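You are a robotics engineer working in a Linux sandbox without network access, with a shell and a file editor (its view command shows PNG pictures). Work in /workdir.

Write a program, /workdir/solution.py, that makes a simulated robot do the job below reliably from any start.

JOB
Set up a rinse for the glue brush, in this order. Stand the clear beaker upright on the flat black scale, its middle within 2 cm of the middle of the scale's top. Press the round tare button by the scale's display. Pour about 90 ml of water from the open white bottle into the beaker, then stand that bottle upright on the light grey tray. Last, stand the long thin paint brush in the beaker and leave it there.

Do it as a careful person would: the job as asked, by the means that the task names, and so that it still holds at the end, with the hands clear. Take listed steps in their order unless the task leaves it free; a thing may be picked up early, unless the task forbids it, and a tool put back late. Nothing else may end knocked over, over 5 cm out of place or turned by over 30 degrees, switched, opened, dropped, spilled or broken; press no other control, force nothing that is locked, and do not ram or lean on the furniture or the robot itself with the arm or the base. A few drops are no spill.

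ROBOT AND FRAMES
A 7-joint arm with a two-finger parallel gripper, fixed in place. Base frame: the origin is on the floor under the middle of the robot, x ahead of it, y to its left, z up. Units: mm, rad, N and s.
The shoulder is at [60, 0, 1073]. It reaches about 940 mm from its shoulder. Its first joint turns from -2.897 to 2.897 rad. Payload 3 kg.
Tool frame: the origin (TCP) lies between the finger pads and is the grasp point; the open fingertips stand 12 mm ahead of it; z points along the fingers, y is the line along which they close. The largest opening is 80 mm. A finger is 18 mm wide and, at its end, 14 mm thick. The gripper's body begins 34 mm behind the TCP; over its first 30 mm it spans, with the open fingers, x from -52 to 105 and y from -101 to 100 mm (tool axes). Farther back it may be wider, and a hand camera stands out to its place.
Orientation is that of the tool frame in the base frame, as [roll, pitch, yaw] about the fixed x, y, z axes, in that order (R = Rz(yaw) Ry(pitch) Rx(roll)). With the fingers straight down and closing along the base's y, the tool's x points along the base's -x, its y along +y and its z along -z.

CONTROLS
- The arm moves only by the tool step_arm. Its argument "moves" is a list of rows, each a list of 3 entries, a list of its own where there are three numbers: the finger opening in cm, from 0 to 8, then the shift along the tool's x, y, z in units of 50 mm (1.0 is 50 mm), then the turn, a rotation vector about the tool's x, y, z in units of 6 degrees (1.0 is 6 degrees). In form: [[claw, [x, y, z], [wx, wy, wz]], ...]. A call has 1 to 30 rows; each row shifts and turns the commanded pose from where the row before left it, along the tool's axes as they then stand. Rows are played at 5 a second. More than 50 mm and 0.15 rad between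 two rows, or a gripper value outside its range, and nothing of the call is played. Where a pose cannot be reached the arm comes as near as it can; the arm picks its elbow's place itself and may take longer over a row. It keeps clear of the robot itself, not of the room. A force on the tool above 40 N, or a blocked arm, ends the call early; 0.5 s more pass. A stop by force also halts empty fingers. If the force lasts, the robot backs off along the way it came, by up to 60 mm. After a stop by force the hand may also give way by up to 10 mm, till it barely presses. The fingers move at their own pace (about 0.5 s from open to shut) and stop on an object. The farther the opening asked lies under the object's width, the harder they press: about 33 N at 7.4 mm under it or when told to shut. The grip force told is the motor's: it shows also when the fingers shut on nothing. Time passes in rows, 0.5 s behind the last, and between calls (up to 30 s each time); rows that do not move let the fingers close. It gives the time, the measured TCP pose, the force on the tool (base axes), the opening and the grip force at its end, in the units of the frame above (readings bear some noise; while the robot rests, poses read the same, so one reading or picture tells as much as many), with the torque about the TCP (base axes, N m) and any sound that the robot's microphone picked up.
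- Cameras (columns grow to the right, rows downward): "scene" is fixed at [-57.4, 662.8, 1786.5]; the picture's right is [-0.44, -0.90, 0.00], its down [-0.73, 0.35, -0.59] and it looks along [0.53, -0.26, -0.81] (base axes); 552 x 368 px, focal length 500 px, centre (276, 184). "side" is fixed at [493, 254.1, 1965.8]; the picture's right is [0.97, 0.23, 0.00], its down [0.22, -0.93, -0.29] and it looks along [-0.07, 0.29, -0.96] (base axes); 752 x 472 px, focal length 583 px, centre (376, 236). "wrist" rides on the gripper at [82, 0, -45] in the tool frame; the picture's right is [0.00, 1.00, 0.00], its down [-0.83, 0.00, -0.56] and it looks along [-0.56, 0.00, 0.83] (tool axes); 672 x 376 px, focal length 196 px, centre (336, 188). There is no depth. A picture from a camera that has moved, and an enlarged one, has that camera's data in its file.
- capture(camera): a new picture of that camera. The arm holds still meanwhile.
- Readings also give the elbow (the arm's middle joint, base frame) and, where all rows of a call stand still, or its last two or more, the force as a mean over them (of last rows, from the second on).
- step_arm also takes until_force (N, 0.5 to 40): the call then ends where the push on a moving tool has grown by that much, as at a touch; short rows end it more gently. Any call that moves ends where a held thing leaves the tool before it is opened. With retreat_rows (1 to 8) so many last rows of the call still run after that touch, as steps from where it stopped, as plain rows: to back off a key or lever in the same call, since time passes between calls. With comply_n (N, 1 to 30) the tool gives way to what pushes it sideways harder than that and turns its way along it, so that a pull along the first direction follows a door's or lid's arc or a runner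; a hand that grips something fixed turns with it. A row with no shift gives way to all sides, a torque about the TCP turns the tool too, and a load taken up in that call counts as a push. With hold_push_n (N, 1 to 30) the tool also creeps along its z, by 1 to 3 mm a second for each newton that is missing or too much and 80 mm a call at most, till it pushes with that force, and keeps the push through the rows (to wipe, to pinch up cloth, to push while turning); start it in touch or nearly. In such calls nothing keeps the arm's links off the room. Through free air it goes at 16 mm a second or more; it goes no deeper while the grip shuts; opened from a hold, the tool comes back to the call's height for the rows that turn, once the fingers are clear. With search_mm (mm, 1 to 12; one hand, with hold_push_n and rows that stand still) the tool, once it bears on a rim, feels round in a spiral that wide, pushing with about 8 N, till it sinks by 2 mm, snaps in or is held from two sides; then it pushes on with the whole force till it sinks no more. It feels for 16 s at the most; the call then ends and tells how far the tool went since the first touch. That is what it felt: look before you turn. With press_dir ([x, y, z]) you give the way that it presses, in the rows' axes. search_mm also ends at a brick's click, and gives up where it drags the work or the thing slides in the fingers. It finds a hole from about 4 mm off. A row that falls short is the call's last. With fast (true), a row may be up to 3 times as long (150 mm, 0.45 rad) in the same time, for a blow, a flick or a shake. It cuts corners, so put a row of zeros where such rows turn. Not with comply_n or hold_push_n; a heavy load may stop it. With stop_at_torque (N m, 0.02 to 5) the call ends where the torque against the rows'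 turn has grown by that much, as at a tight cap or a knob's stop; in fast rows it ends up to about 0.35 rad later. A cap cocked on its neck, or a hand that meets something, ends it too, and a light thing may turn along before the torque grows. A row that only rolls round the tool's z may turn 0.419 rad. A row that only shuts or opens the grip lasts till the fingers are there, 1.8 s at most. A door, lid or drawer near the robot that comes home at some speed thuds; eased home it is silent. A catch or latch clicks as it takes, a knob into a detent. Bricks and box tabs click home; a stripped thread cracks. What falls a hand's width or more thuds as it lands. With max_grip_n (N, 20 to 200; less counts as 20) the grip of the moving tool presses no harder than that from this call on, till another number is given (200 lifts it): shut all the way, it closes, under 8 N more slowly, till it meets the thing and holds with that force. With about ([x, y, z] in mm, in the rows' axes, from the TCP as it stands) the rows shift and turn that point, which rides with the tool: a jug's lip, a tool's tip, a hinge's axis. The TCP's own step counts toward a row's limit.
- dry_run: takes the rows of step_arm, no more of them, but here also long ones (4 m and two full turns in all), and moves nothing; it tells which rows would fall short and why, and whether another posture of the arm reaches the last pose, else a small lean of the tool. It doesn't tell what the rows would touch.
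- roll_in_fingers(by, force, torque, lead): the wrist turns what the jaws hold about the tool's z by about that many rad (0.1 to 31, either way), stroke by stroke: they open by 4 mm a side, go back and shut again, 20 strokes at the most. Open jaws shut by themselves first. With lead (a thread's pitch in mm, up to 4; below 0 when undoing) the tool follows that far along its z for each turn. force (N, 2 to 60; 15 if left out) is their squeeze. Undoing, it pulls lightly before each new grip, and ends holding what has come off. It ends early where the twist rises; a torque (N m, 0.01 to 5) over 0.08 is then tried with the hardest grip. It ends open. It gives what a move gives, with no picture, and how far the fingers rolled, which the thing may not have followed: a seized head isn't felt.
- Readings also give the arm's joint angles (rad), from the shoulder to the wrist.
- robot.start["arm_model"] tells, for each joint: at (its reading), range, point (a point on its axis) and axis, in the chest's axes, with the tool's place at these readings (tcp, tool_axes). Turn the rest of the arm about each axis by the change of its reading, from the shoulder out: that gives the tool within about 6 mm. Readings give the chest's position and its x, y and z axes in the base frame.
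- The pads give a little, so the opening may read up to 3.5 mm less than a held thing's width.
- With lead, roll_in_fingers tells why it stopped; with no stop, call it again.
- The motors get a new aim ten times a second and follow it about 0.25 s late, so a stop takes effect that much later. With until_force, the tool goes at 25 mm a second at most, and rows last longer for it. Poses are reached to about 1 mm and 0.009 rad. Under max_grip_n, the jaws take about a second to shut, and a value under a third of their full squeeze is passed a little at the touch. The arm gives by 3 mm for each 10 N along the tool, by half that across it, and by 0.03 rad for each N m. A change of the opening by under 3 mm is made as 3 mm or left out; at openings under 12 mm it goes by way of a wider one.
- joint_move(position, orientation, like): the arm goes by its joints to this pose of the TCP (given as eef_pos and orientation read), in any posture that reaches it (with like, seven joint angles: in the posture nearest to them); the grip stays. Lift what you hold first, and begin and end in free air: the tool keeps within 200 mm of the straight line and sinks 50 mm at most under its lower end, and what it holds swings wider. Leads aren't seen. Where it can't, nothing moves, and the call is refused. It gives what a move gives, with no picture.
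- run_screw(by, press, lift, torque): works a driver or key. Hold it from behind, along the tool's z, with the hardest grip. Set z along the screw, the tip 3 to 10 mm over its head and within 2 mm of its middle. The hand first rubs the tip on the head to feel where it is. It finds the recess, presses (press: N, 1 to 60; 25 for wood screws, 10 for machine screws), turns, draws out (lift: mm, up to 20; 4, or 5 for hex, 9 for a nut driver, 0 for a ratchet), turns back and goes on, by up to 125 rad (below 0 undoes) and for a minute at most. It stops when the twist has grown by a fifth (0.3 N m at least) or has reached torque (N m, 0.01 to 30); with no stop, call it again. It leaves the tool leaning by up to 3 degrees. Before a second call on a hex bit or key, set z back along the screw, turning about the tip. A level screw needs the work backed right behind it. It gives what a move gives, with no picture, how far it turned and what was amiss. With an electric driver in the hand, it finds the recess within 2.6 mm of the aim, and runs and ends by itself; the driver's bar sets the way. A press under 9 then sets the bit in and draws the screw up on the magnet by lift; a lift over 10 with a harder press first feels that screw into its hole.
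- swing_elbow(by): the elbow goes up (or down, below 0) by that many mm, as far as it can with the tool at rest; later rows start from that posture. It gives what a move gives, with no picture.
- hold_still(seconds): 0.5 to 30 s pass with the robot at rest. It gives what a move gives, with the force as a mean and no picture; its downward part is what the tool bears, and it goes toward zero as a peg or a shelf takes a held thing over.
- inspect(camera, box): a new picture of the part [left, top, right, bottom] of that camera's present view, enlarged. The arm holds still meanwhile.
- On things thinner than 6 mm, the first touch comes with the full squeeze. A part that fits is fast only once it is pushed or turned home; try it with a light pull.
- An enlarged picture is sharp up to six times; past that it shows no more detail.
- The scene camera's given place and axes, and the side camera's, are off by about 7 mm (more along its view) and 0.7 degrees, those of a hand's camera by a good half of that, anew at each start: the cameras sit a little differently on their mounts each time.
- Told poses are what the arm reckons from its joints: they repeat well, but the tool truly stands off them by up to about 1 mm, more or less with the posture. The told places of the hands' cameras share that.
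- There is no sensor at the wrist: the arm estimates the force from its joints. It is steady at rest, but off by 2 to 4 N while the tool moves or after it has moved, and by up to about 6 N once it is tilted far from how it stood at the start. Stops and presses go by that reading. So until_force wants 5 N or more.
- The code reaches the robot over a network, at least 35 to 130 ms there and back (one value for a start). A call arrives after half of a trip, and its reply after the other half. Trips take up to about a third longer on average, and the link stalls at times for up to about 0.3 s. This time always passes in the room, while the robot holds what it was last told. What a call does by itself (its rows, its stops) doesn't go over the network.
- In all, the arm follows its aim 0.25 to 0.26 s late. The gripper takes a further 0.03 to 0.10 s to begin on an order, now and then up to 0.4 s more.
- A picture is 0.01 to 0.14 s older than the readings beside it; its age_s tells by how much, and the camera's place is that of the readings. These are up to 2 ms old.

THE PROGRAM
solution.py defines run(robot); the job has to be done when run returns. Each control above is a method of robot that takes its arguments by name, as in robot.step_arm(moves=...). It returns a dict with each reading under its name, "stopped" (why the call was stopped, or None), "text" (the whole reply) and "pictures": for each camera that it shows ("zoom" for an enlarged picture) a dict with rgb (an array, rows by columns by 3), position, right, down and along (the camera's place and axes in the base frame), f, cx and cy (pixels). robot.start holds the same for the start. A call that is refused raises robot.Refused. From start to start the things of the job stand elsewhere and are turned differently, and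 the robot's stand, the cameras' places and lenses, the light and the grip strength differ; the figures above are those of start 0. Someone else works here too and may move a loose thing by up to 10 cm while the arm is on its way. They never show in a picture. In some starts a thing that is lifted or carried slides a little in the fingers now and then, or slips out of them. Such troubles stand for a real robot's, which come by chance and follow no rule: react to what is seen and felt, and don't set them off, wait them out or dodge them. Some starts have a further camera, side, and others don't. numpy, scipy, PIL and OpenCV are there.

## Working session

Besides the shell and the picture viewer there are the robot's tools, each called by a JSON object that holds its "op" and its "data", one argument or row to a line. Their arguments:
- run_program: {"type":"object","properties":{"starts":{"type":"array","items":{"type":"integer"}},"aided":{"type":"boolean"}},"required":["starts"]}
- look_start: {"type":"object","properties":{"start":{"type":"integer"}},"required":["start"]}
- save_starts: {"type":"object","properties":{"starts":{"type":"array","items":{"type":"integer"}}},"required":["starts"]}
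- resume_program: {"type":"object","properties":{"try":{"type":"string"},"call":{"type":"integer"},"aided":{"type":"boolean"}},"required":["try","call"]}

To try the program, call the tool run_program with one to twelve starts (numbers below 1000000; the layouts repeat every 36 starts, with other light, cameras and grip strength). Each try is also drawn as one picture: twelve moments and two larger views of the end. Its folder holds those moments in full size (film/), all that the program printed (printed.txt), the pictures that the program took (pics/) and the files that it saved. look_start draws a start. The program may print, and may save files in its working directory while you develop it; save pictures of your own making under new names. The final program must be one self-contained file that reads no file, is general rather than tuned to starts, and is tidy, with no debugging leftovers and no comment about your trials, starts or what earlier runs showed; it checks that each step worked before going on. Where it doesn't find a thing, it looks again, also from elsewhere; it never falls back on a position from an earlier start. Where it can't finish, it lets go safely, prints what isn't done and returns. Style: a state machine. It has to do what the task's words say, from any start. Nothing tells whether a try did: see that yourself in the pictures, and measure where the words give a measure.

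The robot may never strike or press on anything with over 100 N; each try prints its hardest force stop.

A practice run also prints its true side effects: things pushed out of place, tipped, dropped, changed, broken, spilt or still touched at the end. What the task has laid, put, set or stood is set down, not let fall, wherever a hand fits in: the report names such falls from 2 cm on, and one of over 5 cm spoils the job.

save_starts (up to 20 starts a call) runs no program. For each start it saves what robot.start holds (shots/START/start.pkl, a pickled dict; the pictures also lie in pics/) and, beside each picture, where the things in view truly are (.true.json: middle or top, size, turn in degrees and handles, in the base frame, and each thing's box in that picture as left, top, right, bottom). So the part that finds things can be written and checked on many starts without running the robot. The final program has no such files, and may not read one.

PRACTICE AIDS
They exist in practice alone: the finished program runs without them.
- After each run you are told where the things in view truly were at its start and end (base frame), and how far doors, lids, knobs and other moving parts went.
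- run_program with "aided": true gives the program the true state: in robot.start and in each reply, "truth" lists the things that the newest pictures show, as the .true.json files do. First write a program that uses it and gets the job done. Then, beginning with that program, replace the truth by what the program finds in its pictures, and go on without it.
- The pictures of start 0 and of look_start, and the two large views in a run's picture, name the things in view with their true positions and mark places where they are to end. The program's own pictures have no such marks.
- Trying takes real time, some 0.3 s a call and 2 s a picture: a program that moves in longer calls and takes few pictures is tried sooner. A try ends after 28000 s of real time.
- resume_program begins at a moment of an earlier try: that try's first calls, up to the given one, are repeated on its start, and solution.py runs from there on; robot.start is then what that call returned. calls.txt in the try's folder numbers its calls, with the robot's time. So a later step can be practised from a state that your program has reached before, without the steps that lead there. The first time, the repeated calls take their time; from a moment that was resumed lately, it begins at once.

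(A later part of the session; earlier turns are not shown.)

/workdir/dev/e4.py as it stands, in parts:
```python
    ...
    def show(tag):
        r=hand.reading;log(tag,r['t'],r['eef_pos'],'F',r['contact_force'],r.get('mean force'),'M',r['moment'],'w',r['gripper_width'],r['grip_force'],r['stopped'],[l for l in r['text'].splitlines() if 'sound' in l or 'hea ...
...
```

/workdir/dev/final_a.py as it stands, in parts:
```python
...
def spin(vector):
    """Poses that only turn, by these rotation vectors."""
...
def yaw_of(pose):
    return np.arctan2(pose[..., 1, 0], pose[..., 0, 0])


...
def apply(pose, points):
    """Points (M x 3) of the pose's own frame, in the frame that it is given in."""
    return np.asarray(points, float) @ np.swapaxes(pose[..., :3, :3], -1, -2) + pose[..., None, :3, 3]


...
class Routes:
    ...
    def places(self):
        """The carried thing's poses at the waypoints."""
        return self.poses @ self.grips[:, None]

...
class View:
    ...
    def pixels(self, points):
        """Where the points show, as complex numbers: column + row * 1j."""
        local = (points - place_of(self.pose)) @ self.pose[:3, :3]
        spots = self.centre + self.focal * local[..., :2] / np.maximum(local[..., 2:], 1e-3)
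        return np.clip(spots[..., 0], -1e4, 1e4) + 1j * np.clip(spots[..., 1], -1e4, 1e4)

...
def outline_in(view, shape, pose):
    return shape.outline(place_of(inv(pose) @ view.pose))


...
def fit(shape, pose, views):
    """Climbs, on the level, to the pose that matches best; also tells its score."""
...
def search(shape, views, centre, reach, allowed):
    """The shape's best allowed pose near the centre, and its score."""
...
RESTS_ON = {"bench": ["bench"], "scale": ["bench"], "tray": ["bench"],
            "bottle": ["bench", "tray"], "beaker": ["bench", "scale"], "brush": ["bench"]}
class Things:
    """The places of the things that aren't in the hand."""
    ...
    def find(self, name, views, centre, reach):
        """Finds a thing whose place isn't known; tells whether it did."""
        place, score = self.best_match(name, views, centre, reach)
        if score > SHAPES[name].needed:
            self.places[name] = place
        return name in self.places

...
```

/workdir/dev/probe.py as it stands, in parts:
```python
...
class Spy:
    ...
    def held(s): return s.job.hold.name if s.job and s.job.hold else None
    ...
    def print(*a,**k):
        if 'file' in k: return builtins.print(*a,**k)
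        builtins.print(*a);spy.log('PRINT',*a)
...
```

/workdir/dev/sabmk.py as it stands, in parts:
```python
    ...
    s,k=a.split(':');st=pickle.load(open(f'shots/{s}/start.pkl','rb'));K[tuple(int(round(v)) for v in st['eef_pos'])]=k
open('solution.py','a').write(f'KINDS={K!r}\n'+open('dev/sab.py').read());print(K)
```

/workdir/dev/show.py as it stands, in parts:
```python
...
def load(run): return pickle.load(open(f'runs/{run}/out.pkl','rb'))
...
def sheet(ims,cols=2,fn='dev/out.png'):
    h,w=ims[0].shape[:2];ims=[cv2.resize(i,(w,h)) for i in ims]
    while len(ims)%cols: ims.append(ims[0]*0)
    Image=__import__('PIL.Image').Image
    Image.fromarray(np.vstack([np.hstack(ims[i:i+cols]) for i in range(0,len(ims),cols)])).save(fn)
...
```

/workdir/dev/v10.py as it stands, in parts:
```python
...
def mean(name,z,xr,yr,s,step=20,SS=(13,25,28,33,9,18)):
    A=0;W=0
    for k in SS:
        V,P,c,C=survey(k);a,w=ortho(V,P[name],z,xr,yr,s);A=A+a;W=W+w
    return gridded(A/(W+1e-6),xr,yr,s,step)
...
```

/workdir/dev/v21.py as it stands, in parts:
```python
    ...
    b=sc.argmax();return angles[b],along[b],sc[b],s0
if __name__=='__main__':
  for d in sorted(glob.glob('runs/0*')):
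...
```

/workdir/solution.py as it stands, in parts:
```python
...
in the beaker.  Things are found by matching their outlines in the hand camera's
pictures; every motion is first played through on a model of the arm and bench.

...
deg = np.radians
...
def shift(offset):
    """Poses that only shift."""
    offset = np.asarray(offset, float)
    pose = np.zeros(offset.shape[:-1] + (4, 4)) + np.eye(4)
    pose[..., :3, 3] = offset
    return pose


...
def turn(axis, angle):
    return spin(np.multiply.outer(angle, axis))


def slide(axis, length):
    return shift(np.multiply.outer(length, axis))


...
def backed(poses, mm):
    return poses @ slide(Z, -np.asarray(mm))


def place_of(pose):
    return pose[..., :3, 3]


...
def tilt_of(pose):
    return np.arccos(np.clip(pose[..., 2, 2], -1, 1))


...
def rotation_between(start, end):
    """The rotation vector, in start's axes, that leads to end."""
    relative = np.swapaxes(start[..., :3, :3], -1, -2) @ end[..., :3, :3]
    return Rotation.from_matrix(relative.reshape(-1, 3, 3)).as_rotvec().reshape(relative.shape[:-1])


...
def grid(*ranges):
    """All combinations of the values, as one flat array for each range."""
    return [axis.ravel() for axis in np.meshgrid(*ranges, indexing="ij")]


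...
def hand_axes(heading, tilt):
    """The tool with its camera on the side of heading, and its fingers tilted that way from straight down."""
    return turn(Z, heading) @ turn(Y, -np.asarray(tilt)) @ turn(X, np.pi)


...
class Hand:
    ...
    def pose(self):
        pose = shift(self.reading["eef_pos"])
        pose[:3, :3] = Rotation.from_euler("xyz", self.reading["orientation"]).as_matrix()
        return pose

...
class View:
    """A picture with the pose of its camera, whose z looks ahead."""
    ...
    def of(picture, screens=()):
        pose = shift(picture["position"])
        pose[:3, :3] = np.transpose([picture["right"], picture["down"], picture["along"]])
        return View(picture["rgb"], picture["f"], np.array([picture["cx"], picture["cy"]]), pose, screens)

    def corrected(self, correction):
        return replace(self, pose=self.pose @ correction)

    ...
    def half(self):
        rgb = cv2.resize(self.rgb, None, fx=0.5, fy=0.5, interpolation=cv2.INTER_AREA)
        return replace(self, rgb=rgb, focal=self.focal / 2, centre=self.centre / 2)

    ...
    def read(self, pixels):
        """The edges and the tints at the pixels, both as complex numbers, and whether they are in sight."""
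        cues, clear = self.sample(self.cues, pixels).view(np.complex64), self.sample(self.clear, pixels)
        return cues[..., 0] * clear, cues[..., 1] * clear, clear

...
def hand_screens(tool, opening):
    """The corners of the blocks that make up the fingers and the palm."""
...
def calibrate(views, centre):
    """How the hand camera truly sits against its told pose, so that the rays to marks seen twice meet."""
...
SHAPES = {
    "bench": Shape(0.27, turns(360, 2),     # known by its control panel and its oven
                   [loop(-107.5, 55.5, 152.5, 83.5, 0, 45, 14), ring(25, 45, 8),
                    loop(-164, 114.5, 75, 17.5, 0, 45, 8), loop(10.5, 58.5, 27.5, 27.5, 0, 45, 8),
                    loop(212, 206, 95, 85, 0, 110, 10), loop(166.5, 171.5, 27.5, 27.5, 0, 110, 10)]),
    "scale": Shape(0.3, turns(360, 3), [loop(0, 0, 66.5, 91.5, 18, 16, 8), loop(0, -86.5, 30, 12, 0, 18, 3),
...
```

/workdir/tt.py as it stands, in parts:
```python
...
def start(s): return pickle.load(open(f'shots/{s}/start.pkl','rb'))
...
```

View /workdir/dev/out.png

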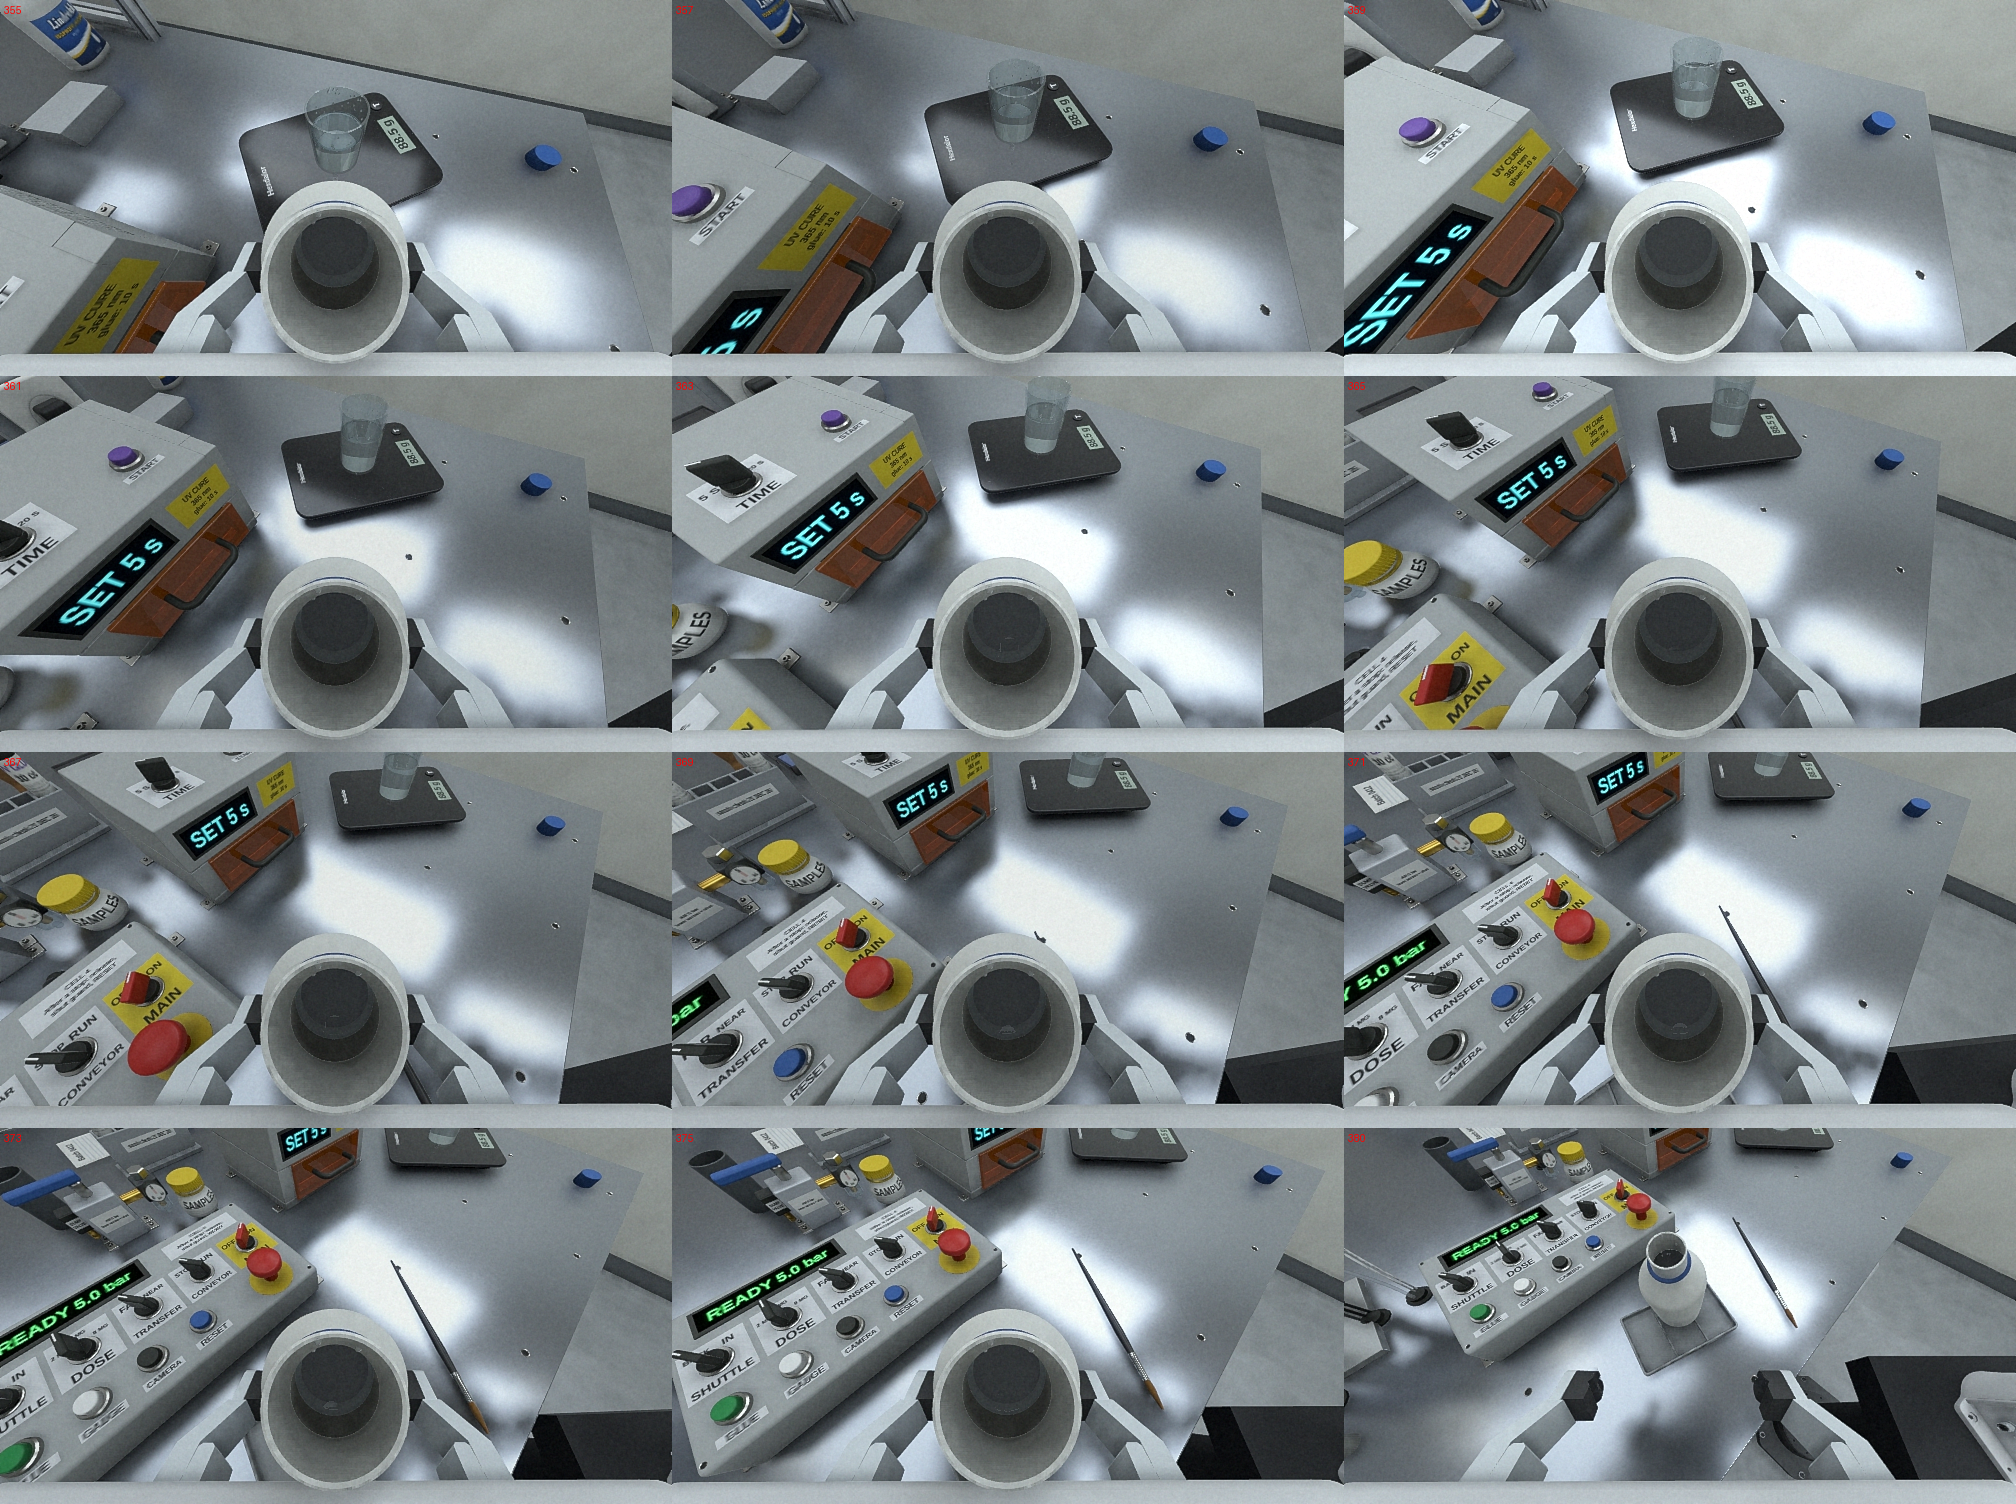

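```bash
cd /workdir && cat > dev/w1.py <<'E'
import json,glob,sys,pickle
from PIL import Image
exec(open('solution.py').read())
np.set_printoptions(precision=2,suppress=True,linewidth=200)
d=sys.argv[1]+'/pics/'
def pic(f):
    p=json.load(open(f[:-4]+'.json'));p['rgb']=np.array(Image.open(f).convert('RGB'));return p
fs=sorted(glob.glob(d+'*_wrist.png'))
v0=View.of(pic(fs[0]))
import pickle
st=pickle.load(open('shots/552472/start.pkl','rb'))
P=shift(st['eef_pos']);P[:3,:3]=Rotation.from_euler('xyz',st['orientation']).as_matrix()
mount=inv(P)@View.of(st['pictures']['wrist']).pose
def view(f,w=80):
    p=pic(f);tool=View.of(p).pose@inv(mount);return View.of(p,hand_screens(tool,w)),tool
told=[view(f)[0] for f in fs[1:7]]
corr=calibrate(told,np.array([400,400,900.]))
print([f[-13:-10] for f in fs[:8]],place_of(corr),np.degrees(rotation_between(np.eye(4),corr)))
grip=inv(backed(slide(Z,83)@hand_axes(0.0,deg(60)),3.5))
if __name__=='__main__':
  for f in fs:
    n=int(f[-13:-10])
    if not (int(sys.argv[2])<n<int(sys.argv[3]) or n in(553,555)): continue
    v,tool=view(f,58);v=v.corrected(corr)
    angles, aside, sag = grid(np.arange(-30, 30.1, 0.5), np.arange(-1.5, 1.6, 0.5), np.arange(-10, 6, 0.7))
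    grips = turn(Y, deg(angles)) @ slide(Y, aside) @ grip @ slide(Z, sag)
    match, clear = replace(v, screens=()).half.match(tool @ grips, SHAPES["bottle"].edges[0])
    raw=match.mean(1) / np.maximum(clear.mean(1), 0.6)
    scores = raw - 0.005 * abs(angles) - 0.01 * abs(sag)
    b=scores.argmax();r=raw.argmax()
    print(n,f'tilt {np.degrees(tilt_of(tool@grip)):.0f}',angles[b],aside[b],round(sag[b],1),f'{scores[b]:.2f} | raw',angles[r],round(sag[r],1),f'{raw[r]:.2f}')
E
python dev/w1.py runs/026_start552472 95 378; python -c "
import json
print(str(json.load(open('/workdir/shots/552472/pics/000_scene.true.json')))[:2500])"
```

```text
['000', '003', '007', '011', '015', '018', '022', '026'] [0.1  3.16 0.2 ] [-0.04  0.36 -0.11]
101 tilt 0 1.5 -1.5 -3.0 0.14 | raw 1.0 -4.4 0.18
103 tilt 1 5.0 1.5 0.5 0.13 | raw -27.5 -5.1 0.21
105 tilt 0 -11.0 0.5 -0.9 0.29 | raw -29.5 -8.6 0.42
108 tilt 0 0.5 0.0 0.5 0.54 | raw 0.5 0.5 0.55
111 tilt 1 0.5 -0.5 0.5 0.51 | raw 0.5 0.5 0.52
113 tilt 1 0.5 -0.5 0.5 0.52 | raw 0.5 0.5 0.53
115 tilt 0 0.5 -0.5 0.5 0.52 | raw 0.5 0.5 0.53
117 tilt 0 0.5 0.0 0.5 0.47 | raw 0.5 0.5 0.47
120 tilt 1 0.5 0.0 0.5 0.47 | raw 0.5 0.5 0.48
122 tilt 0 0.5 0.0 0.5 0.45 | raw 0.5 0.5 0.46
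124 tilt 1 0.5 0.0 0.5 0.44 | raw 0.5 0.5 0.45
126 tilt 25 0.0 -0.5 2.6 0.45 | raw 0.0 2.6 0.47
128 tilt 50 0.5 0.0 0.5 0.43 | raw 0.5 0.5 0.44
130 tilt 60 0.5 0.0 0.5 0.46 | raw 0.5 0.5 0.46
134 tilt 63 0.5 0.0 0.5 0.47 | raw 0.5 0.5 0.48
141 tilt 65 0.5 0.0 0.5 0.48 | raw 0.5 0.5 0.49
149 tilt 67 0.5 0.0 0.5 0.48 | raw 0.5 0.5 0.48
156 tilt 71 0.5 0.0 0.5 0.46 | raw 0.5 0.5 0.47
167 tilt 73 0.0 0.0 0.5 0.47 | raw 0.0 0.5 0.48
177 tilt 75 0.0 0.0 0.5 0.45 | raw 0.0 0.5 0.46
188 tilt 78 0.0 0.0 0.5 0.42 | raw 0.0 0.5 0.43
198 tilt 80 1.5 0.0 -0.2 0.43 | raw 1.5 0.5 0.44
209 tilt 83 1.5 0.0 -0.2 0.42 | raw 1.5 -0.2 0.43
219 tilt 85 1.5 0.0 -0.2 0.41 | raw 1.5 -0.2 0.42
230 tilt 87 1.5 0.0 -0.2 0.40 | raw 1.5 0.5 0.41
241 tilt 89 3.5 0.0 -0.2 0.42 | raw 3.5 -0.2 0.44
251 tilt 91 5.5 0.0 -1.6 0.41 | raw 5.5 -1.6 0.45
262 tilt 93 5.0 0.0 -0.2 0.42 | raw 5.0 -0.2 0.44
272 tilt 95 5.0 0.0 -0.2 0.39 | raw 5.5 -1.6 0.43
283 tilt 97 5.0 0.0 -0.2 0.42 | raw 5.0 -0.2 0.45
290 tilt 99 5.0 0.0 -0.2 0.41 | raw 5.0 -0.2 0.44
298 tilt 101 5.0 0.0 -0.2 0.43 | raw 5.0 -0.2 0.45
305 tilt 102 5.0 0.0 -0.2 0.44 | raw 5.0 -0.2 0.47
312 tilt 103 5.0 0.0 -0.2 0.43 | raw 5.0 -0.2 0.46
320 tilt 103 5.0 0.0 -0.2 0.43 | raw 5.0 -0.2 0.46
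327 tilt 103 5.0 0.0 -0.2 0.43 | raw 5.0 -0.2 0.46
333 tilt 104 5.0 0.0 -0.2 0.44 | raw 5.0 -0.2 0.47
340 tilt 104 5.0 0.0 -0.2 0.42 | raw 5.0 -0.2 0.44
355 tilt 1 5.0 0.0 -0.9 0.40 | raw 5.0 -0.9 0.44
357 tilt 0 5.0 0.0 -0.9 0.40 | raw 5.0 -0.9 0.44
359 tilt 0 5.0 0.0 -0.9 0.40 | raw 5.0 -0.9 0.44
361 tilt 1 5.0 0.0 -0.9 0.38 | raw 5.0 -0.9 0.41
363 tilt 1 5.0 0.0 -0.9 0.37 | raw 5.0 -0.9 0.40
365 tilt 1 5.0 0.0 -0.9 0.36 | raw 5.0 -0.9 0.40
367 tilt 0 5.0 0.0 -0.9 0.35 | raw 5.0 -0.9 0.38
369 tilt 0 5.0 0.0 -0.2 0.34 | raw 5.0 -0.9 0.37
371 tilt 0 5.0 0.0 -0.2 0.33 | raw 5.0 -0.9 0.36
373 tilt 1 5.0 0.0 -0.9 0.33 | raw 5.0 -0.9 0.37
375 tilt 1 5.0 0.0 -0.2 0.36 | raw 5.0 -0.9 0.39
553 tilt 0 -2.5 -1.5 4.7 0.31 | raw -2.5 4.7 0.37
555 tilt 1 -2.5 -1.5 4.7 0.28 | raw 1.0 -10.0 0.35
{'time_s': 0.0, 'things': [{'name': 'beaker', 'centre': [441.0, 468.0, 938.0], 'size': [60.0, 58.0, 75.0], 'yaw': 1.0, 'tilt': 0, 'foot_top_z': [900.0, 975.0], 'box': [285, 225, 315, 271]}, {'name': 'bench scale', 'centre': [672.0, 371.0, 909.0], 'size': [170.0, 220.0, 18.0], 'yaw': -4.0, 'tilt': 0, 'foot_top_z': [900.0, 918.0], 'box': [118, 237, 241, 340]}, {'name': 'bench scale tare button', 'centre': [721.0, 281.0, 919.0], 'handles': [[721.0, 281.0, 921.0]], 'moves': 'slides', 'axis': [0.0, 0.0, -1.0], 'now': -0.0, 'shut_open': [0.0, 2.0], 'box': [129, 264, 138, 271]}, {'name': 'rinse water bottle', 'centre': [350.0, 343.0, 974.0], 'size': [60.0, 60.0, 148.0], 'yaw': 13.0, 'tilt': 0, 'foot_top_z': [900.0, 1048.0], 'box': [279, 159, 306, 222]}, {'name': 'parts tray', 'centre': [166.0, 612.0, 905.0], 'size': [135.0, 85.0, 11.0], 'yaw': -61.0, 'tilt': 0, 'foot_top_z': [900.0, 911.0], 'box': [402, 219, 470, 260]}, {'name': 'small paint brush', 'centre': [268.0, 484.0, 905.0], 'size': [225.0, 9.0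, 10.0], 'yaw': -165.0, 'tilt': 0, 'foot_top_z': [900.0, 910.0], 'box': [336, 203, 383, 260]}, {'name': 'red emergency stop button', 'centre': [320.0, 667.0, 965.0], 'handles': [[320.0, 667.0, 970.0]], 'moves': 'slides', 'axis': [0.0, 0.0, -1.0], 'now': 0.0, 'shut_open': [0.0, 6.0], 'box': [409, 256, 427, 275]}]}
```

```bash
cd /workdir && cat > dev/w2.py <<'E'
import sys
sys.argv=['','runs/026_start552472']
__name__='x'
exec(open('dev/w1.py').read())
V=lambda n,w=80: view(d+f'{n:03d}_wrist.png',w)[0].corrected(corr)
print([int(f[-13:-10]) for f in fs[:45]])
T=Things()
views=[v.corrected(corr) for v in told]
for name in RESTS_ON:
    print(name,T.find(name,views,np.array([400,450,900.]),500),place_of(T.places[name]),np.degrees(yaw_of(T.places[name])).round(1))
tray=shift([166.5,612.5,900])@turn(Z,deg(-61))
rel=lambda p: place_of(inv(tray)@p)
print('tray est',rel(T.places['tray']))
for n in (371,373,375):
    v,tool=view(d+f'{n}_wrist.png',58);print(n,'nominal foot',rel(tool@grip),'5deg foot',rel(tool@turn(Y,deg(5))@grip))
for ns in ([380],[464,467,470],[485,487],[563,566,569],[559]):
    vs=[V(n) for n in ns]
    p,s=search(SHAPES['bottle'],vs,np.array([166,612,907.]),60,lambda p:np.ones(len(p),bool));print(ns,'bottle',rel(p),round(s,2))
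    p,s=fit(SHAPES['tray'],tray,vs);print('   tray',rel(p),round(s,2))
    # with tilt
    best=(0,)
    for ax in np.arange(-8,9,2):
      for ay in np.arange(-8,9,2):
        q,s=fit(SHAPES['bottle'],tray@shift([0,0,7])@shift(rel(search(SHAPES['bottle'],vs,np.array([166,612,907.]),60,lambda p:np.ones(len(p),bool))[0])*[1,1,0]+[0,0,100])@spin(deg([ax,ay,0]))@slide(Z,-100),vs) if len(ns)>1 else (np.eye(4),0)
        if s>best[0]: best=(s,ax,ay,rel(q))
    print('   tilted',best)
E
time python dev/w2.py
```

```text
['000', '003', '007', '011', '015', '018', '022', '026'] [0.1  3.16 0.2 ] [-0.04  0.36 -0.11]
[0, 3, 7, 11, 15, 18, 22, 26, 28, 31, 33, 38, 42, 45, 49, 51, 54, 56, 60, 62, 64, 66, 69, 71, 73, 78, 83, 85, 88, 90, 101, 103, 105, 108, 111, 113, 115, 117, 120, 122, 124, 126, 128, 130, 134]
bench True [318.75 667.25 900.  ] -45.0
scale True [671.5 371.  900. ] -3.7
tray True [165.75 611.5  900.  ] 118.9
bottle True [349.75 343.   900.  ] 0.0
beaker True [440.25 467.5  900.  ] 0.0
brush True [267.5 483.5 900. ] -165.3
tray est [ 0.51 -1.14  0.  ]
371 nominal foot [59.28 41.2  38.  ] 5deg foot [63.39 47.33 38.52]
373 nominal foot [22.82 15.42 38.24] 5deg foot [26.59 21.76 38.77]
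375 nominal foot [ 1.02 -1.86 38.33] 5deg foot [ 4.6   4.59 38.85]
[380] bottle [-12.08 -10.45   7.  ] 0.21
   tray [ 0.22 -2.7   0.  ] 0.34
   tilted (0,)
[464, 467, 470] bottle [23.01 12.11  7.  ] 0.32
   tray [-0.02 -0.56  0.  ] 0.39
   tilted (np.float64(0.5398508958788433), np.int64(8), np.int64(0), array([23.78, 31.03,  7.97]))
[485, 487] bottle [22.72 10.56  7.  ] 0.17
   tray [-0.22  0.12  0.  ] 0.19
   tilted (np.float64(0.3398445942247286), np.int64(8), np.int64(0), array([23.2 , 30.5 ,  7.97]))
[563, 566, 569] bottle [-1.83  9.59  7.  ] 0.41
   tray [ 0.32 -0.46  0.  ] 0.34
   tilted (np.float64(0.5274183740824798), np.int64(0), np.int64(-4), array([7.45, 8.6 , 7.24]))
[559] bottle [-1.22  8.11  7.  ] 0.28
   tray [-1.68  0.07  0.  ] 0.24
   tilted (0,)
real	0m41.743s
user	0m42.302s
sys	0m0.608s
```

```bash
cd /workdir && cat > dev/w3.py <<'E'
import sys
sys.argv=['','runs/026_start552472']
__name__='x'
exec(open('dev/w1.py').read())
ims=[]
for n,a in ((124,0.5),(230,1.5),(251,5.5),(375,5),(553,0),(555,0)):
    v,tool=view(d+f'{n:03d}_wrist.png',58);v=v.corrected(corr)
    im=cv2.resize(v.rgb,None,fx=3,fy=3,interpolation=cv2.INTER_CUBIC)
    p=tool@turn(Y,deg(a))@grip
    for z in v.pixels(apply(p,outline_in(v,SHAPES['bottle'],p)[:,:3])): cv2.circle(im,(int(z.real*3),int(z.imag*3)),2,(255,0,0),-1)
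    im=im[420:1128,670:1340].copy();cv2.putText(im,str(n),(5,30),0,1,(255,255,0),2);ims.append(im)
Image.fromarray(np.vstack([np.hstack(ims[:3]),np.hstack(ims[3:])])).save('dev/out.png')
E
python dev/w3.py
```

```text
['000', '003', '007', '011', '015', '018', '022', '026'] [0.1  3.16 0.2 ] [-0.04  0.36 -0.11]
```

View /workdir/dev/out.png

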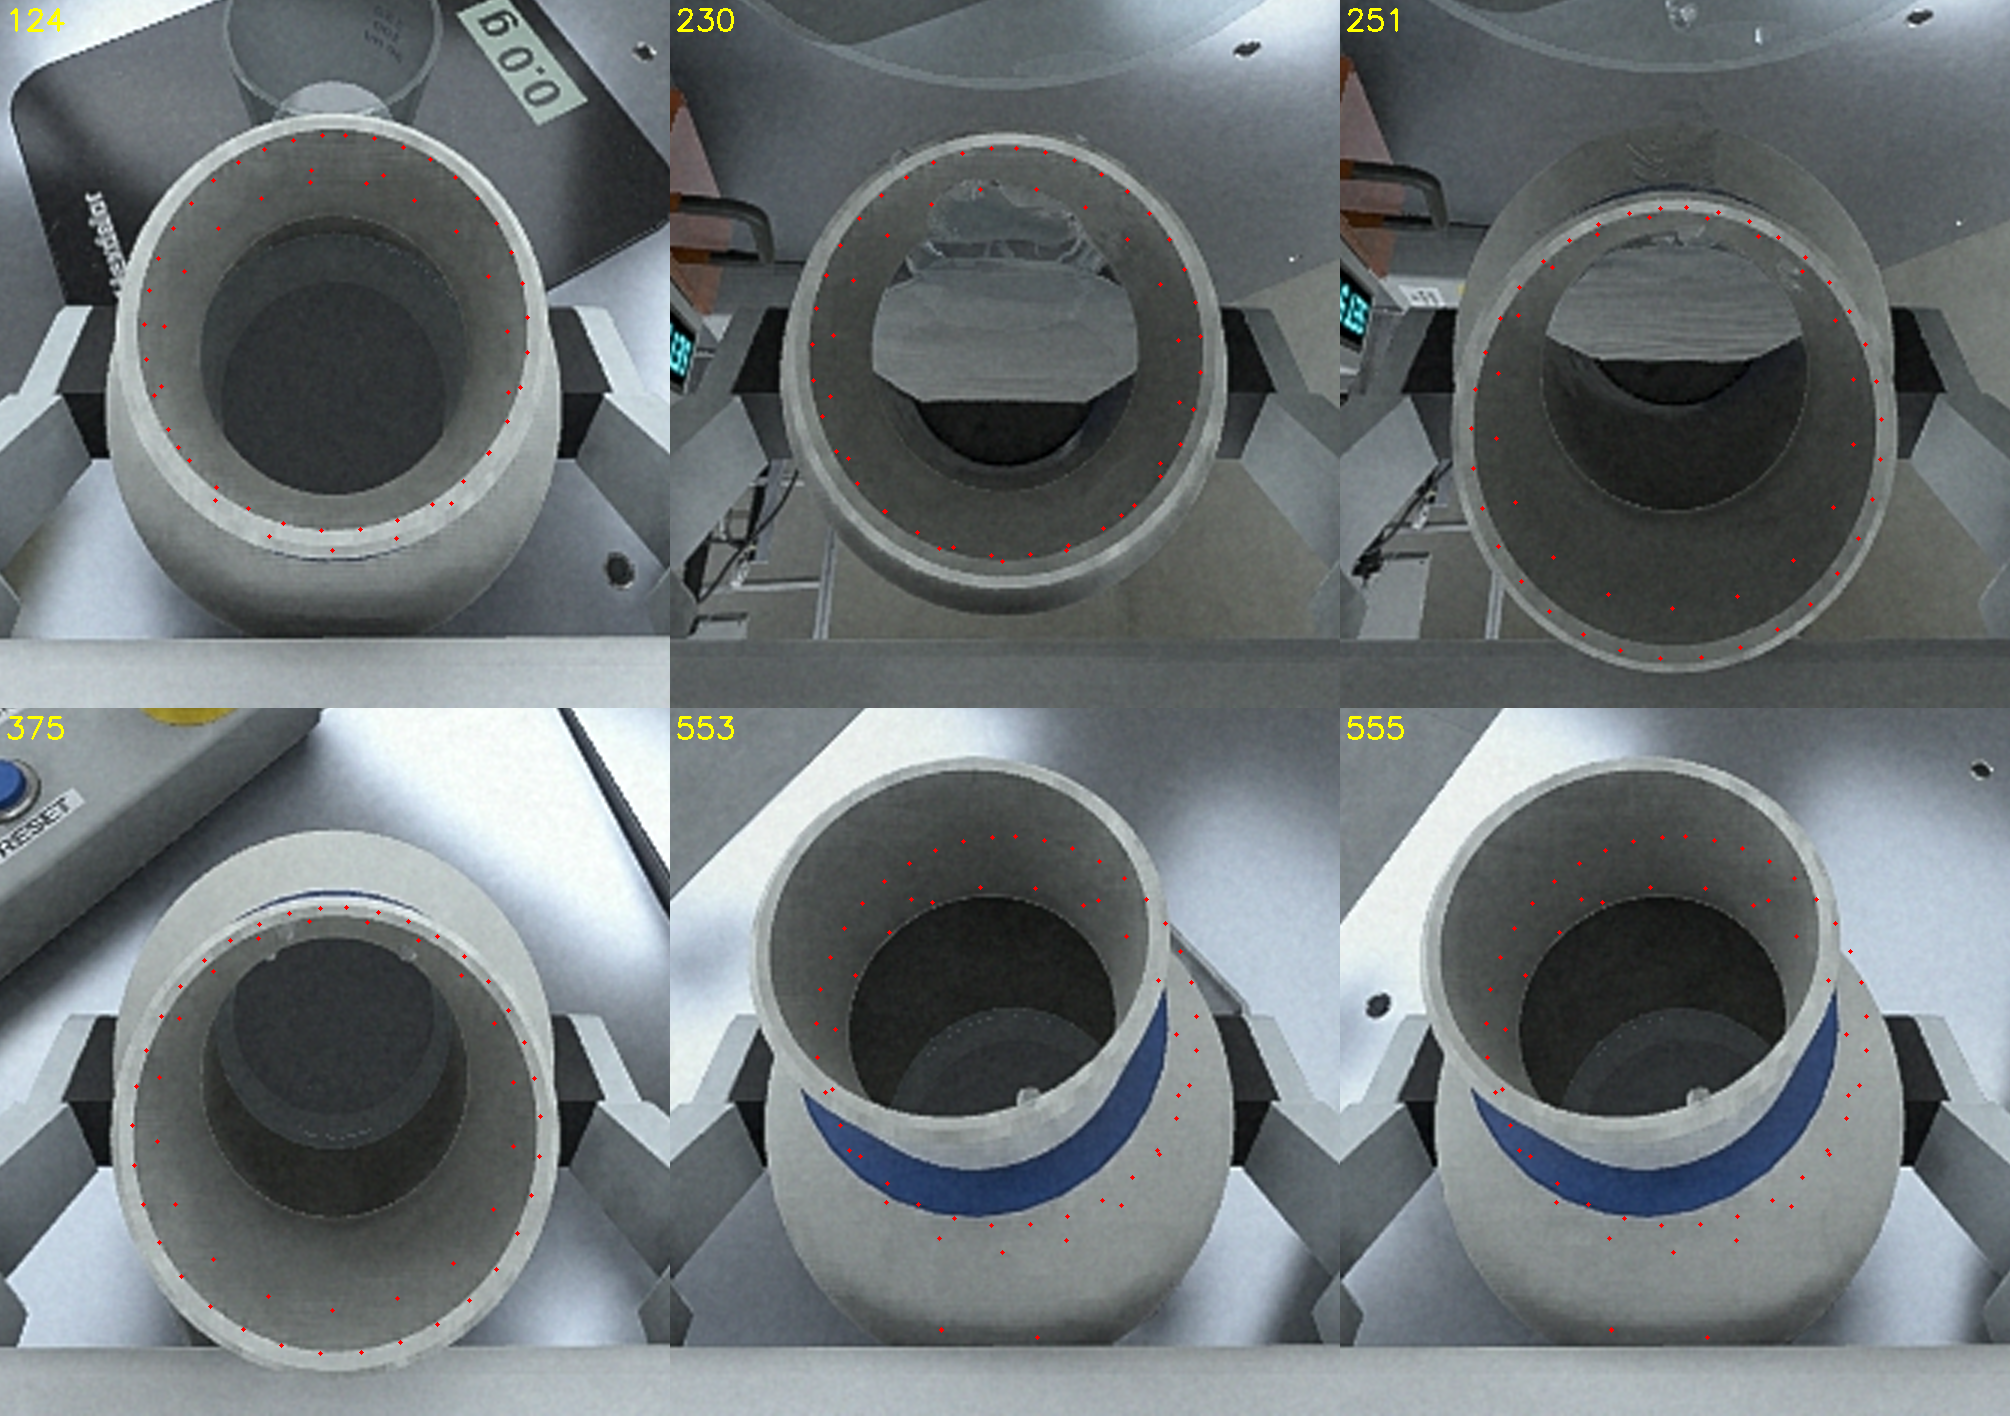

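```bash
cd /workdir && grep -H "TRUE SLIDE bottle\|FOLLOWED" runs/0{19,20,21,22,23,24,25}*/log.txt | cut -c6-190 | head -70; cat dev/show.py; ls -d runs/02[0-5]* | tr '\n' ' '; cat src/d_hand.py
```

```text
019_start1/log.txt:[31 76s]   FOLLOWED [ 0.4 -0.  -3.6] 3.0deg err [-0.1 -0.7  0.7] tilt 3.0/5
019_start13/log.txt:[35 81s]   FOLLOWED [-0.6  0.  -2.9] 3.0deg err [ 1.9  2.  -2.8] tilt 2.9/0
019_start9/log.txt:[184 282s]   FOLLOWED [0.6 0.  3.1] 0.0deg err [-1.3  3.4 -1.3] tilt 84.9/85
019_start9/log.txt:[232 315s]   FOLLOWED [0. 0. 0.] 0.0deg err [-0.2  0.1  0.2] tilt 0.3/0
020_start1/log.txt:[31 76s]   FOLLOWED [ 1.1 -0.  -3. ] 3.0deg err [ 1.1 -1.5  0.8] tilt 3.0/5
020_start13/log.txt:[117 171s]   FOLLOWED [-1.5  0.   5.5] 0.0deg err [ 3.4 -3.9  2.1] tilt 67.6/67
020_start13/log.txt:[157 193s]   FOLLOWED [0.1 0.  2.2] 0.0deg err [ 1.6 -1.7 -0.9] tilt 89.0/89
020_start13/log.txt:[192 219s]   FOLLOWED [-0.5 -0.  -0.9] 0.0deg err [ 0.2 -0.5 -0.4] tilt 0.2/0
021_start13/log.txt:[33 79s]   FOLLOWED [-1.7  0.  -2.6] 0.0deg err [ 3.   1.7 -2.3] tilt 0.0/0
021_start13/log.txt:[43 87s]   FOLLOWED [0. 0. 0.] 0.0deg err [0.9 0.9 0.3] tilt 0.4/0
021_start13/log.txt:[123 175s]   FOLLOWED [-2.9  0.   5. ] 1.5deg err [ 2.3 -2.9  4.3] tilt 71.7/70
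021_start13/log.txt:[163 197s]   FOLLOWED [-1.8  0.   1. ] 1.5deg err [ 0.4 -1.4  1.7] tilt 91.0/89
021_start25/log.txt:[207 258s]   FOLLOWED [ 1.   0.  -6.3] 0.0deg err [-4.2  4.5 -0.3] tilt 88.8/85
021_start25/log.txt:[307 325s] TRUE SLIDE bottle [2.3 0.3 1.1] total [2.3 0.3 1.1] tilt 59 z 1006.0 w 59.4
021_start25/log.txt:[327 340s]   FOLLOWED [  2.    0.1 -10.4] 0.0deg err [-7.5  7.   1.2] tilt 94.5/87
022_start15/log.txt:[179 189s] TRUE SLIDE bottle [2.4 0.5 2.3] total [2.4 0.5 2.3] tilt 45 z 1009.0 w 57.4
022_start15/log.txt:[183 195s] TRUE SLIDE bottle [-6.  -0.4  3.4] total [-3.5  0.1  5.7] tilt 3 z 1006.0 w 57.6
022_start19/log.txt:[79 123s] TRUE SLIDE bottle [-12.9   1.4  -0.1] total [-12.9   1.4  -0.1] tilt 7 z 976.0 w 41.5
022_start19/log.txt:[81 126s] TRUE SLIDE bottle [-3.  -0.4 -0.3] total [-15.9   1.   -0.4] tilt 5 z 975.0 w 38.8
022_start19/log.txt:[122 174s] TRUE SLIDE bottle [ 1.6 -1.4 -0.9] total [ 1.6 -1.4 -0.9] tilt 50 z 1013.0 w 58.3
022_start19/log.txt:[199 218s] TRUE SLIDE bottle [-1.5 -0.1  2.6] total [ 0.1 -1.5  1.7] tilt 1 z 1012.0 w 57.7
022_start24/log.txt:[72 116s] TRUE SLIDE bottle [-2.5 -0.2  1.2] total [-2.5 -0.2  1.2] tilt 0 z 974.0 w 41.3
022_start24/log.txt:[107 156s] TRUE SLIDE bottle [-2.2 -0.2  1.2] total [-2.2 -0.2  1.2] tilt 0 z 1010.0 w 59.7
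024_start44/log.txt:[176 179s] TRUE SLIDE bottle [1.1 0.5 2.8] total [1.1 0.5 2.8] tilt 49 z 1010.0 w 58.1
024_start44/log.txt:[295 302s]   FOLLOWED [ 6.4 -0.   0.3] 14.0deg err [-0.2  1.6 -0.7] tilt 14.0/14
024_start44/log.txt:[328 345s]   FOLLOWED [ 4.2 -0.   0.2] 12.0deg err [ 0.5  0.  -0.3] tilt 12.1/13
024_start46/log.txt:[91 130s] TRUE SLIDE bottle [-2.5  0.1  0.1] total [-2.5  0.1  0.1] tilt 0 z 1011.0 w 59.4
025_start53/log.txt:[76 119s] TRUE SLIDE bottle [-2.2 -0.2  0.2] total [-2.2 -0.2  0.2] tilt 0 z 974.0 w 45.4
025_start53/log.txt:[231 231s] TRUE SLIDE bottle [ 0.6 -0.   2.3] total [ 0.6 -0.   2.3] tilt 0 z 1079.0 w 57.8
025_start65/log.txt:[85 124s] TRUE SLIDE bottle [-1.1 -0.6 -2.1] total [-1.1 -0.6 -2.1] tilt 0 z 1012.0 w 58.2
025_start65/log.txt:[141 156s] TRUE SLIDE bottle [-0.8  1.1  1.8] total [-1.8  0.5 -0.3] tilt 84 z 1017.0 w 58.2
025_start65/log.txt:[170 174s] TRUE SLIDE bottle [-0.3 -0.6 -2.2] total [-2.1 -0.1 -2.5] tilt 0 z 1012.0 w 58.0
025_start71/log.txt:[121 161s] TRUE SLIDE bottle [1.7 0.7 1.5] total [1.7 0.7 1.5] tilt 72 z 1007.0 w 57.9
"""show.py run n1 n2 ...: wrist pictures with the believed outlines drawn"""
import sys,pickle,glob,time
exec(''.join(open(f).read() for f in sorted(glob.glob('src/[a-g]*.py'))))
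np.set_printoptions(precision=1,suppress=True,linewidth=200)
NM={'beaker':'beaker','scale':'bench scale','bottle':'rinse water bottle','tray':'parts tray','brush':'small paint brush'}
def load(run): return pickle.load(open(f'runs/{run}/out.pkl','rb'))
def view(p,corr=True):
    pic=dict(p['pic'],rgb=cv2.imdecode(p['pic']['rgb'],1))
    v=View.of(pic,hand_screens(p['tool'],p['width']) if p['kind']=='wrist' else ())
    return v.corrected(p['corr']) if corr and p['cam']=='wrist' else v
def draw(v,things,k=1.5):
    im=cv2.resize(v.rgb,None,fx=k,fy=k,interpolation=cv2.INTER_CUBIC)
    for name,pose,col in things:
        o=SHAPES[name].outline(place_of(np.linalg.inv(pose)@v.pose))
        for q in v.pixels(apply(pose,o[:,:3])): cv2.circle(im,(int(q.real*k),int(q.imag*k)),1,col,-1)
    return im
def sheet(ims,cols=2,fn='dev/out.png'):
    h,w=ims[0].shape[:2];ims=[cv2.resize(i,(w,h)) for i in ims]
    while len(ims)%cols: ims.append(ims[0]*0)
    Image=__import__('PIL.Image').Image
    Image.fromarray(np.vstack([np.hstack(ims[i:i+cols]) for i in range(0,len(ims),cols)])).save(fn)
if __name__=='__main__': pass
runs/020_start1 runs/020_start13 runs/020_start28 runs/020_start4 runs/021_start11 runs/021_start13 runs/021_start22 runs/021_start25 runs/022_start12 runs/022_start15 runs/022_start16 runs/022_start19 runs/022_start20 runs/022_start23 runs/022_start24 runs/022_start26 runs/023_start24 runs/024_start24 runs/024_start38 runs/024_start39 runs/024_start41 runs/024_start42 runs/024_start43 runs/024_start44 runs/024_start46 runs/025_start53 runs/025_start54 runs/025_start63 runs/025_start65 runs/025_start67 runs/025_start68 runs/025_start69 runs/025_start70 runs/025_start71 # ------------------------------------------------------------------- moving

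class Hand:
    """Moves the tool, and keeps its aim: the pose that it was last told to take, kept from drifting."""

    def __init__(self, robot):
        self.robot = robot
        self.reading = robot.start
        self.aim = self.pose
        self.opening = OPEN

    @property
    def pose(self):
        pose = shift(self.reading["eef_pos"])
        pose[:3, :3] = Rotation.from_euler("xyz", self.reading["orientation"]).as_matrix()
        return pose

    @property
    def joints(self):
        return np.array(self.reading["joint angles"])

    @property
    def width(self):
        return self.reading["gripper_width"]

    def settle(self, aim):
        """Takes the new aim if the tool has got there, else the tool's pose; tells which."""
        miss = place_of(self.pose) - place_of(aim)
        arrived = not self.reading["stopped"] and length(miss) < 6 and length(rotation_between(self.pose, aim)) < 0.05
        self.aim = shift(miss / 2) @ aim if arrived else self.pose
        return arrived

    def play(self, rows, aim, **options):
        """Plays the rows that lead to aim; tells whether the tool got there."""
        try:
            self.reading = self.robot.step_arm(moves=rows, **options)
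        except self.robot.Refused as refusal:
            raise Trouble(f"the arm can't move so ({refusal})")
        return self.settle(aim)

    def run(self, goals, mm, rad, **options):
        """Goes straight from goal to goal; tells whether it got to the last one."""
        poses = [self.aim]
        for goal in goals:
            poses += between(poses[-1], goal, mm, rad)
        rows = [[self.opening / 10, (place_of(inv(a) @ b) / 50).tolist(),
                 (rotation_between(a, b) / deg(6)).tolist()] for a, b in zip(poses, poses[1:])]
        return all(self.play(rows[i:i + 30], poses[min(i + 30, len(rows))], **options)
                   for i in range(0, len(rows), 30))

    def move(self, *goals, mm=35.0, rad=0.13):
        if not self.run(goals, mm, rad):
            raise Trouble(f"the arm stopped short ({self.reading['stopped']})")

    def feel(self, goal, force, mm=1.5):
        """Creeps towards the goal till it meets something; tells whether it did."""
        return not self.run([goal], mm, 0.05, until_force=force)

    def grip(self, opening):
        self.opening = opening
        self.play([[opening / 10, [0, 0, 0], [0, 0, 0]]] * 2, self.aim)

    def swing_to(self, pose, joints):
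        """Goes by the joints to the pose, in that posture; tells whether the arm found a way."""
        orientation = Rotation.from_matrix(pose[:3, :3]).as_euler("xyz")
        try:
            self.reading = self.robot.joint_move(position=place_of(pose).tolist(),
                                                 orientation=orientation.tolist(), like=joints.tolist())
        except self.robot.Refused:
            return False
        self.settle(pose)
        return True

    def wait(self, seconds):
        self.reading = self.robot.hold_still(seconds=seconds)

grep: runs/023*/log.txt: No such file or directory
```

```bash
cd /workdir && cat > dev/w4.py <<'E'
exec(open('dev/show.py').read().split("if __name__")[0])
import os
D=[]
for f in sorted(glob.glob('runs/02[1245]*/out.pkl')):
    r=f.split('/')[1];P=load(r)
    L=[p for p in P if p['kind']=='wrist' and p['held']=='bottle']
    for p in L: p['run']=r
    D+=L;print(r,len(L),end='; ')
pickle.dump(D,open('dev/held.pkl','wb'));print(len(D))
E
python dev/w4.py; cat > dev/w5.py <<'E'
exec(open('dev/show.py').read().split("if __name__")[0])
D=pickle.load(open('dev/held.pkl','rb'))
first={}
for p in D: first.setdefault(p['run'],p)
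ims=[]
for r,p in list(first.items())[::2][:15]:
    v=view(p);im=cv2.resize(v.rgb[150:376,236:436],None,fx=2,fy=2,interpolation=cv2.INTER_CUBIC);cv2.putText(im,r,(5,20),0,.6,(255,255,0),2);ims.append(im)
sheet(ims,5)
E
python dev/w5.py
```

```text
021_start11 0; 021_start13 39; 021_start22 48; 021_start25 78; 022_start12 42; 022_start15 47; 022_start16 52; 022_start19 43; 022_start20 33; 022_start23 54; 022_start24 41; 022_start26 40; 024_start24 35; 024_start38 42; 024_start39 35; 024_start41 32; 024_start42 43; 024_start43 41; 024_start44 41; 024_start46 49; 025_start53 42; 025_start54 37; 025_start63 41; 025_start65 50; 025_start67 34; 025_start68 48; 025_start69 34; 025_start70 42; 025_start71 41; 1204
```

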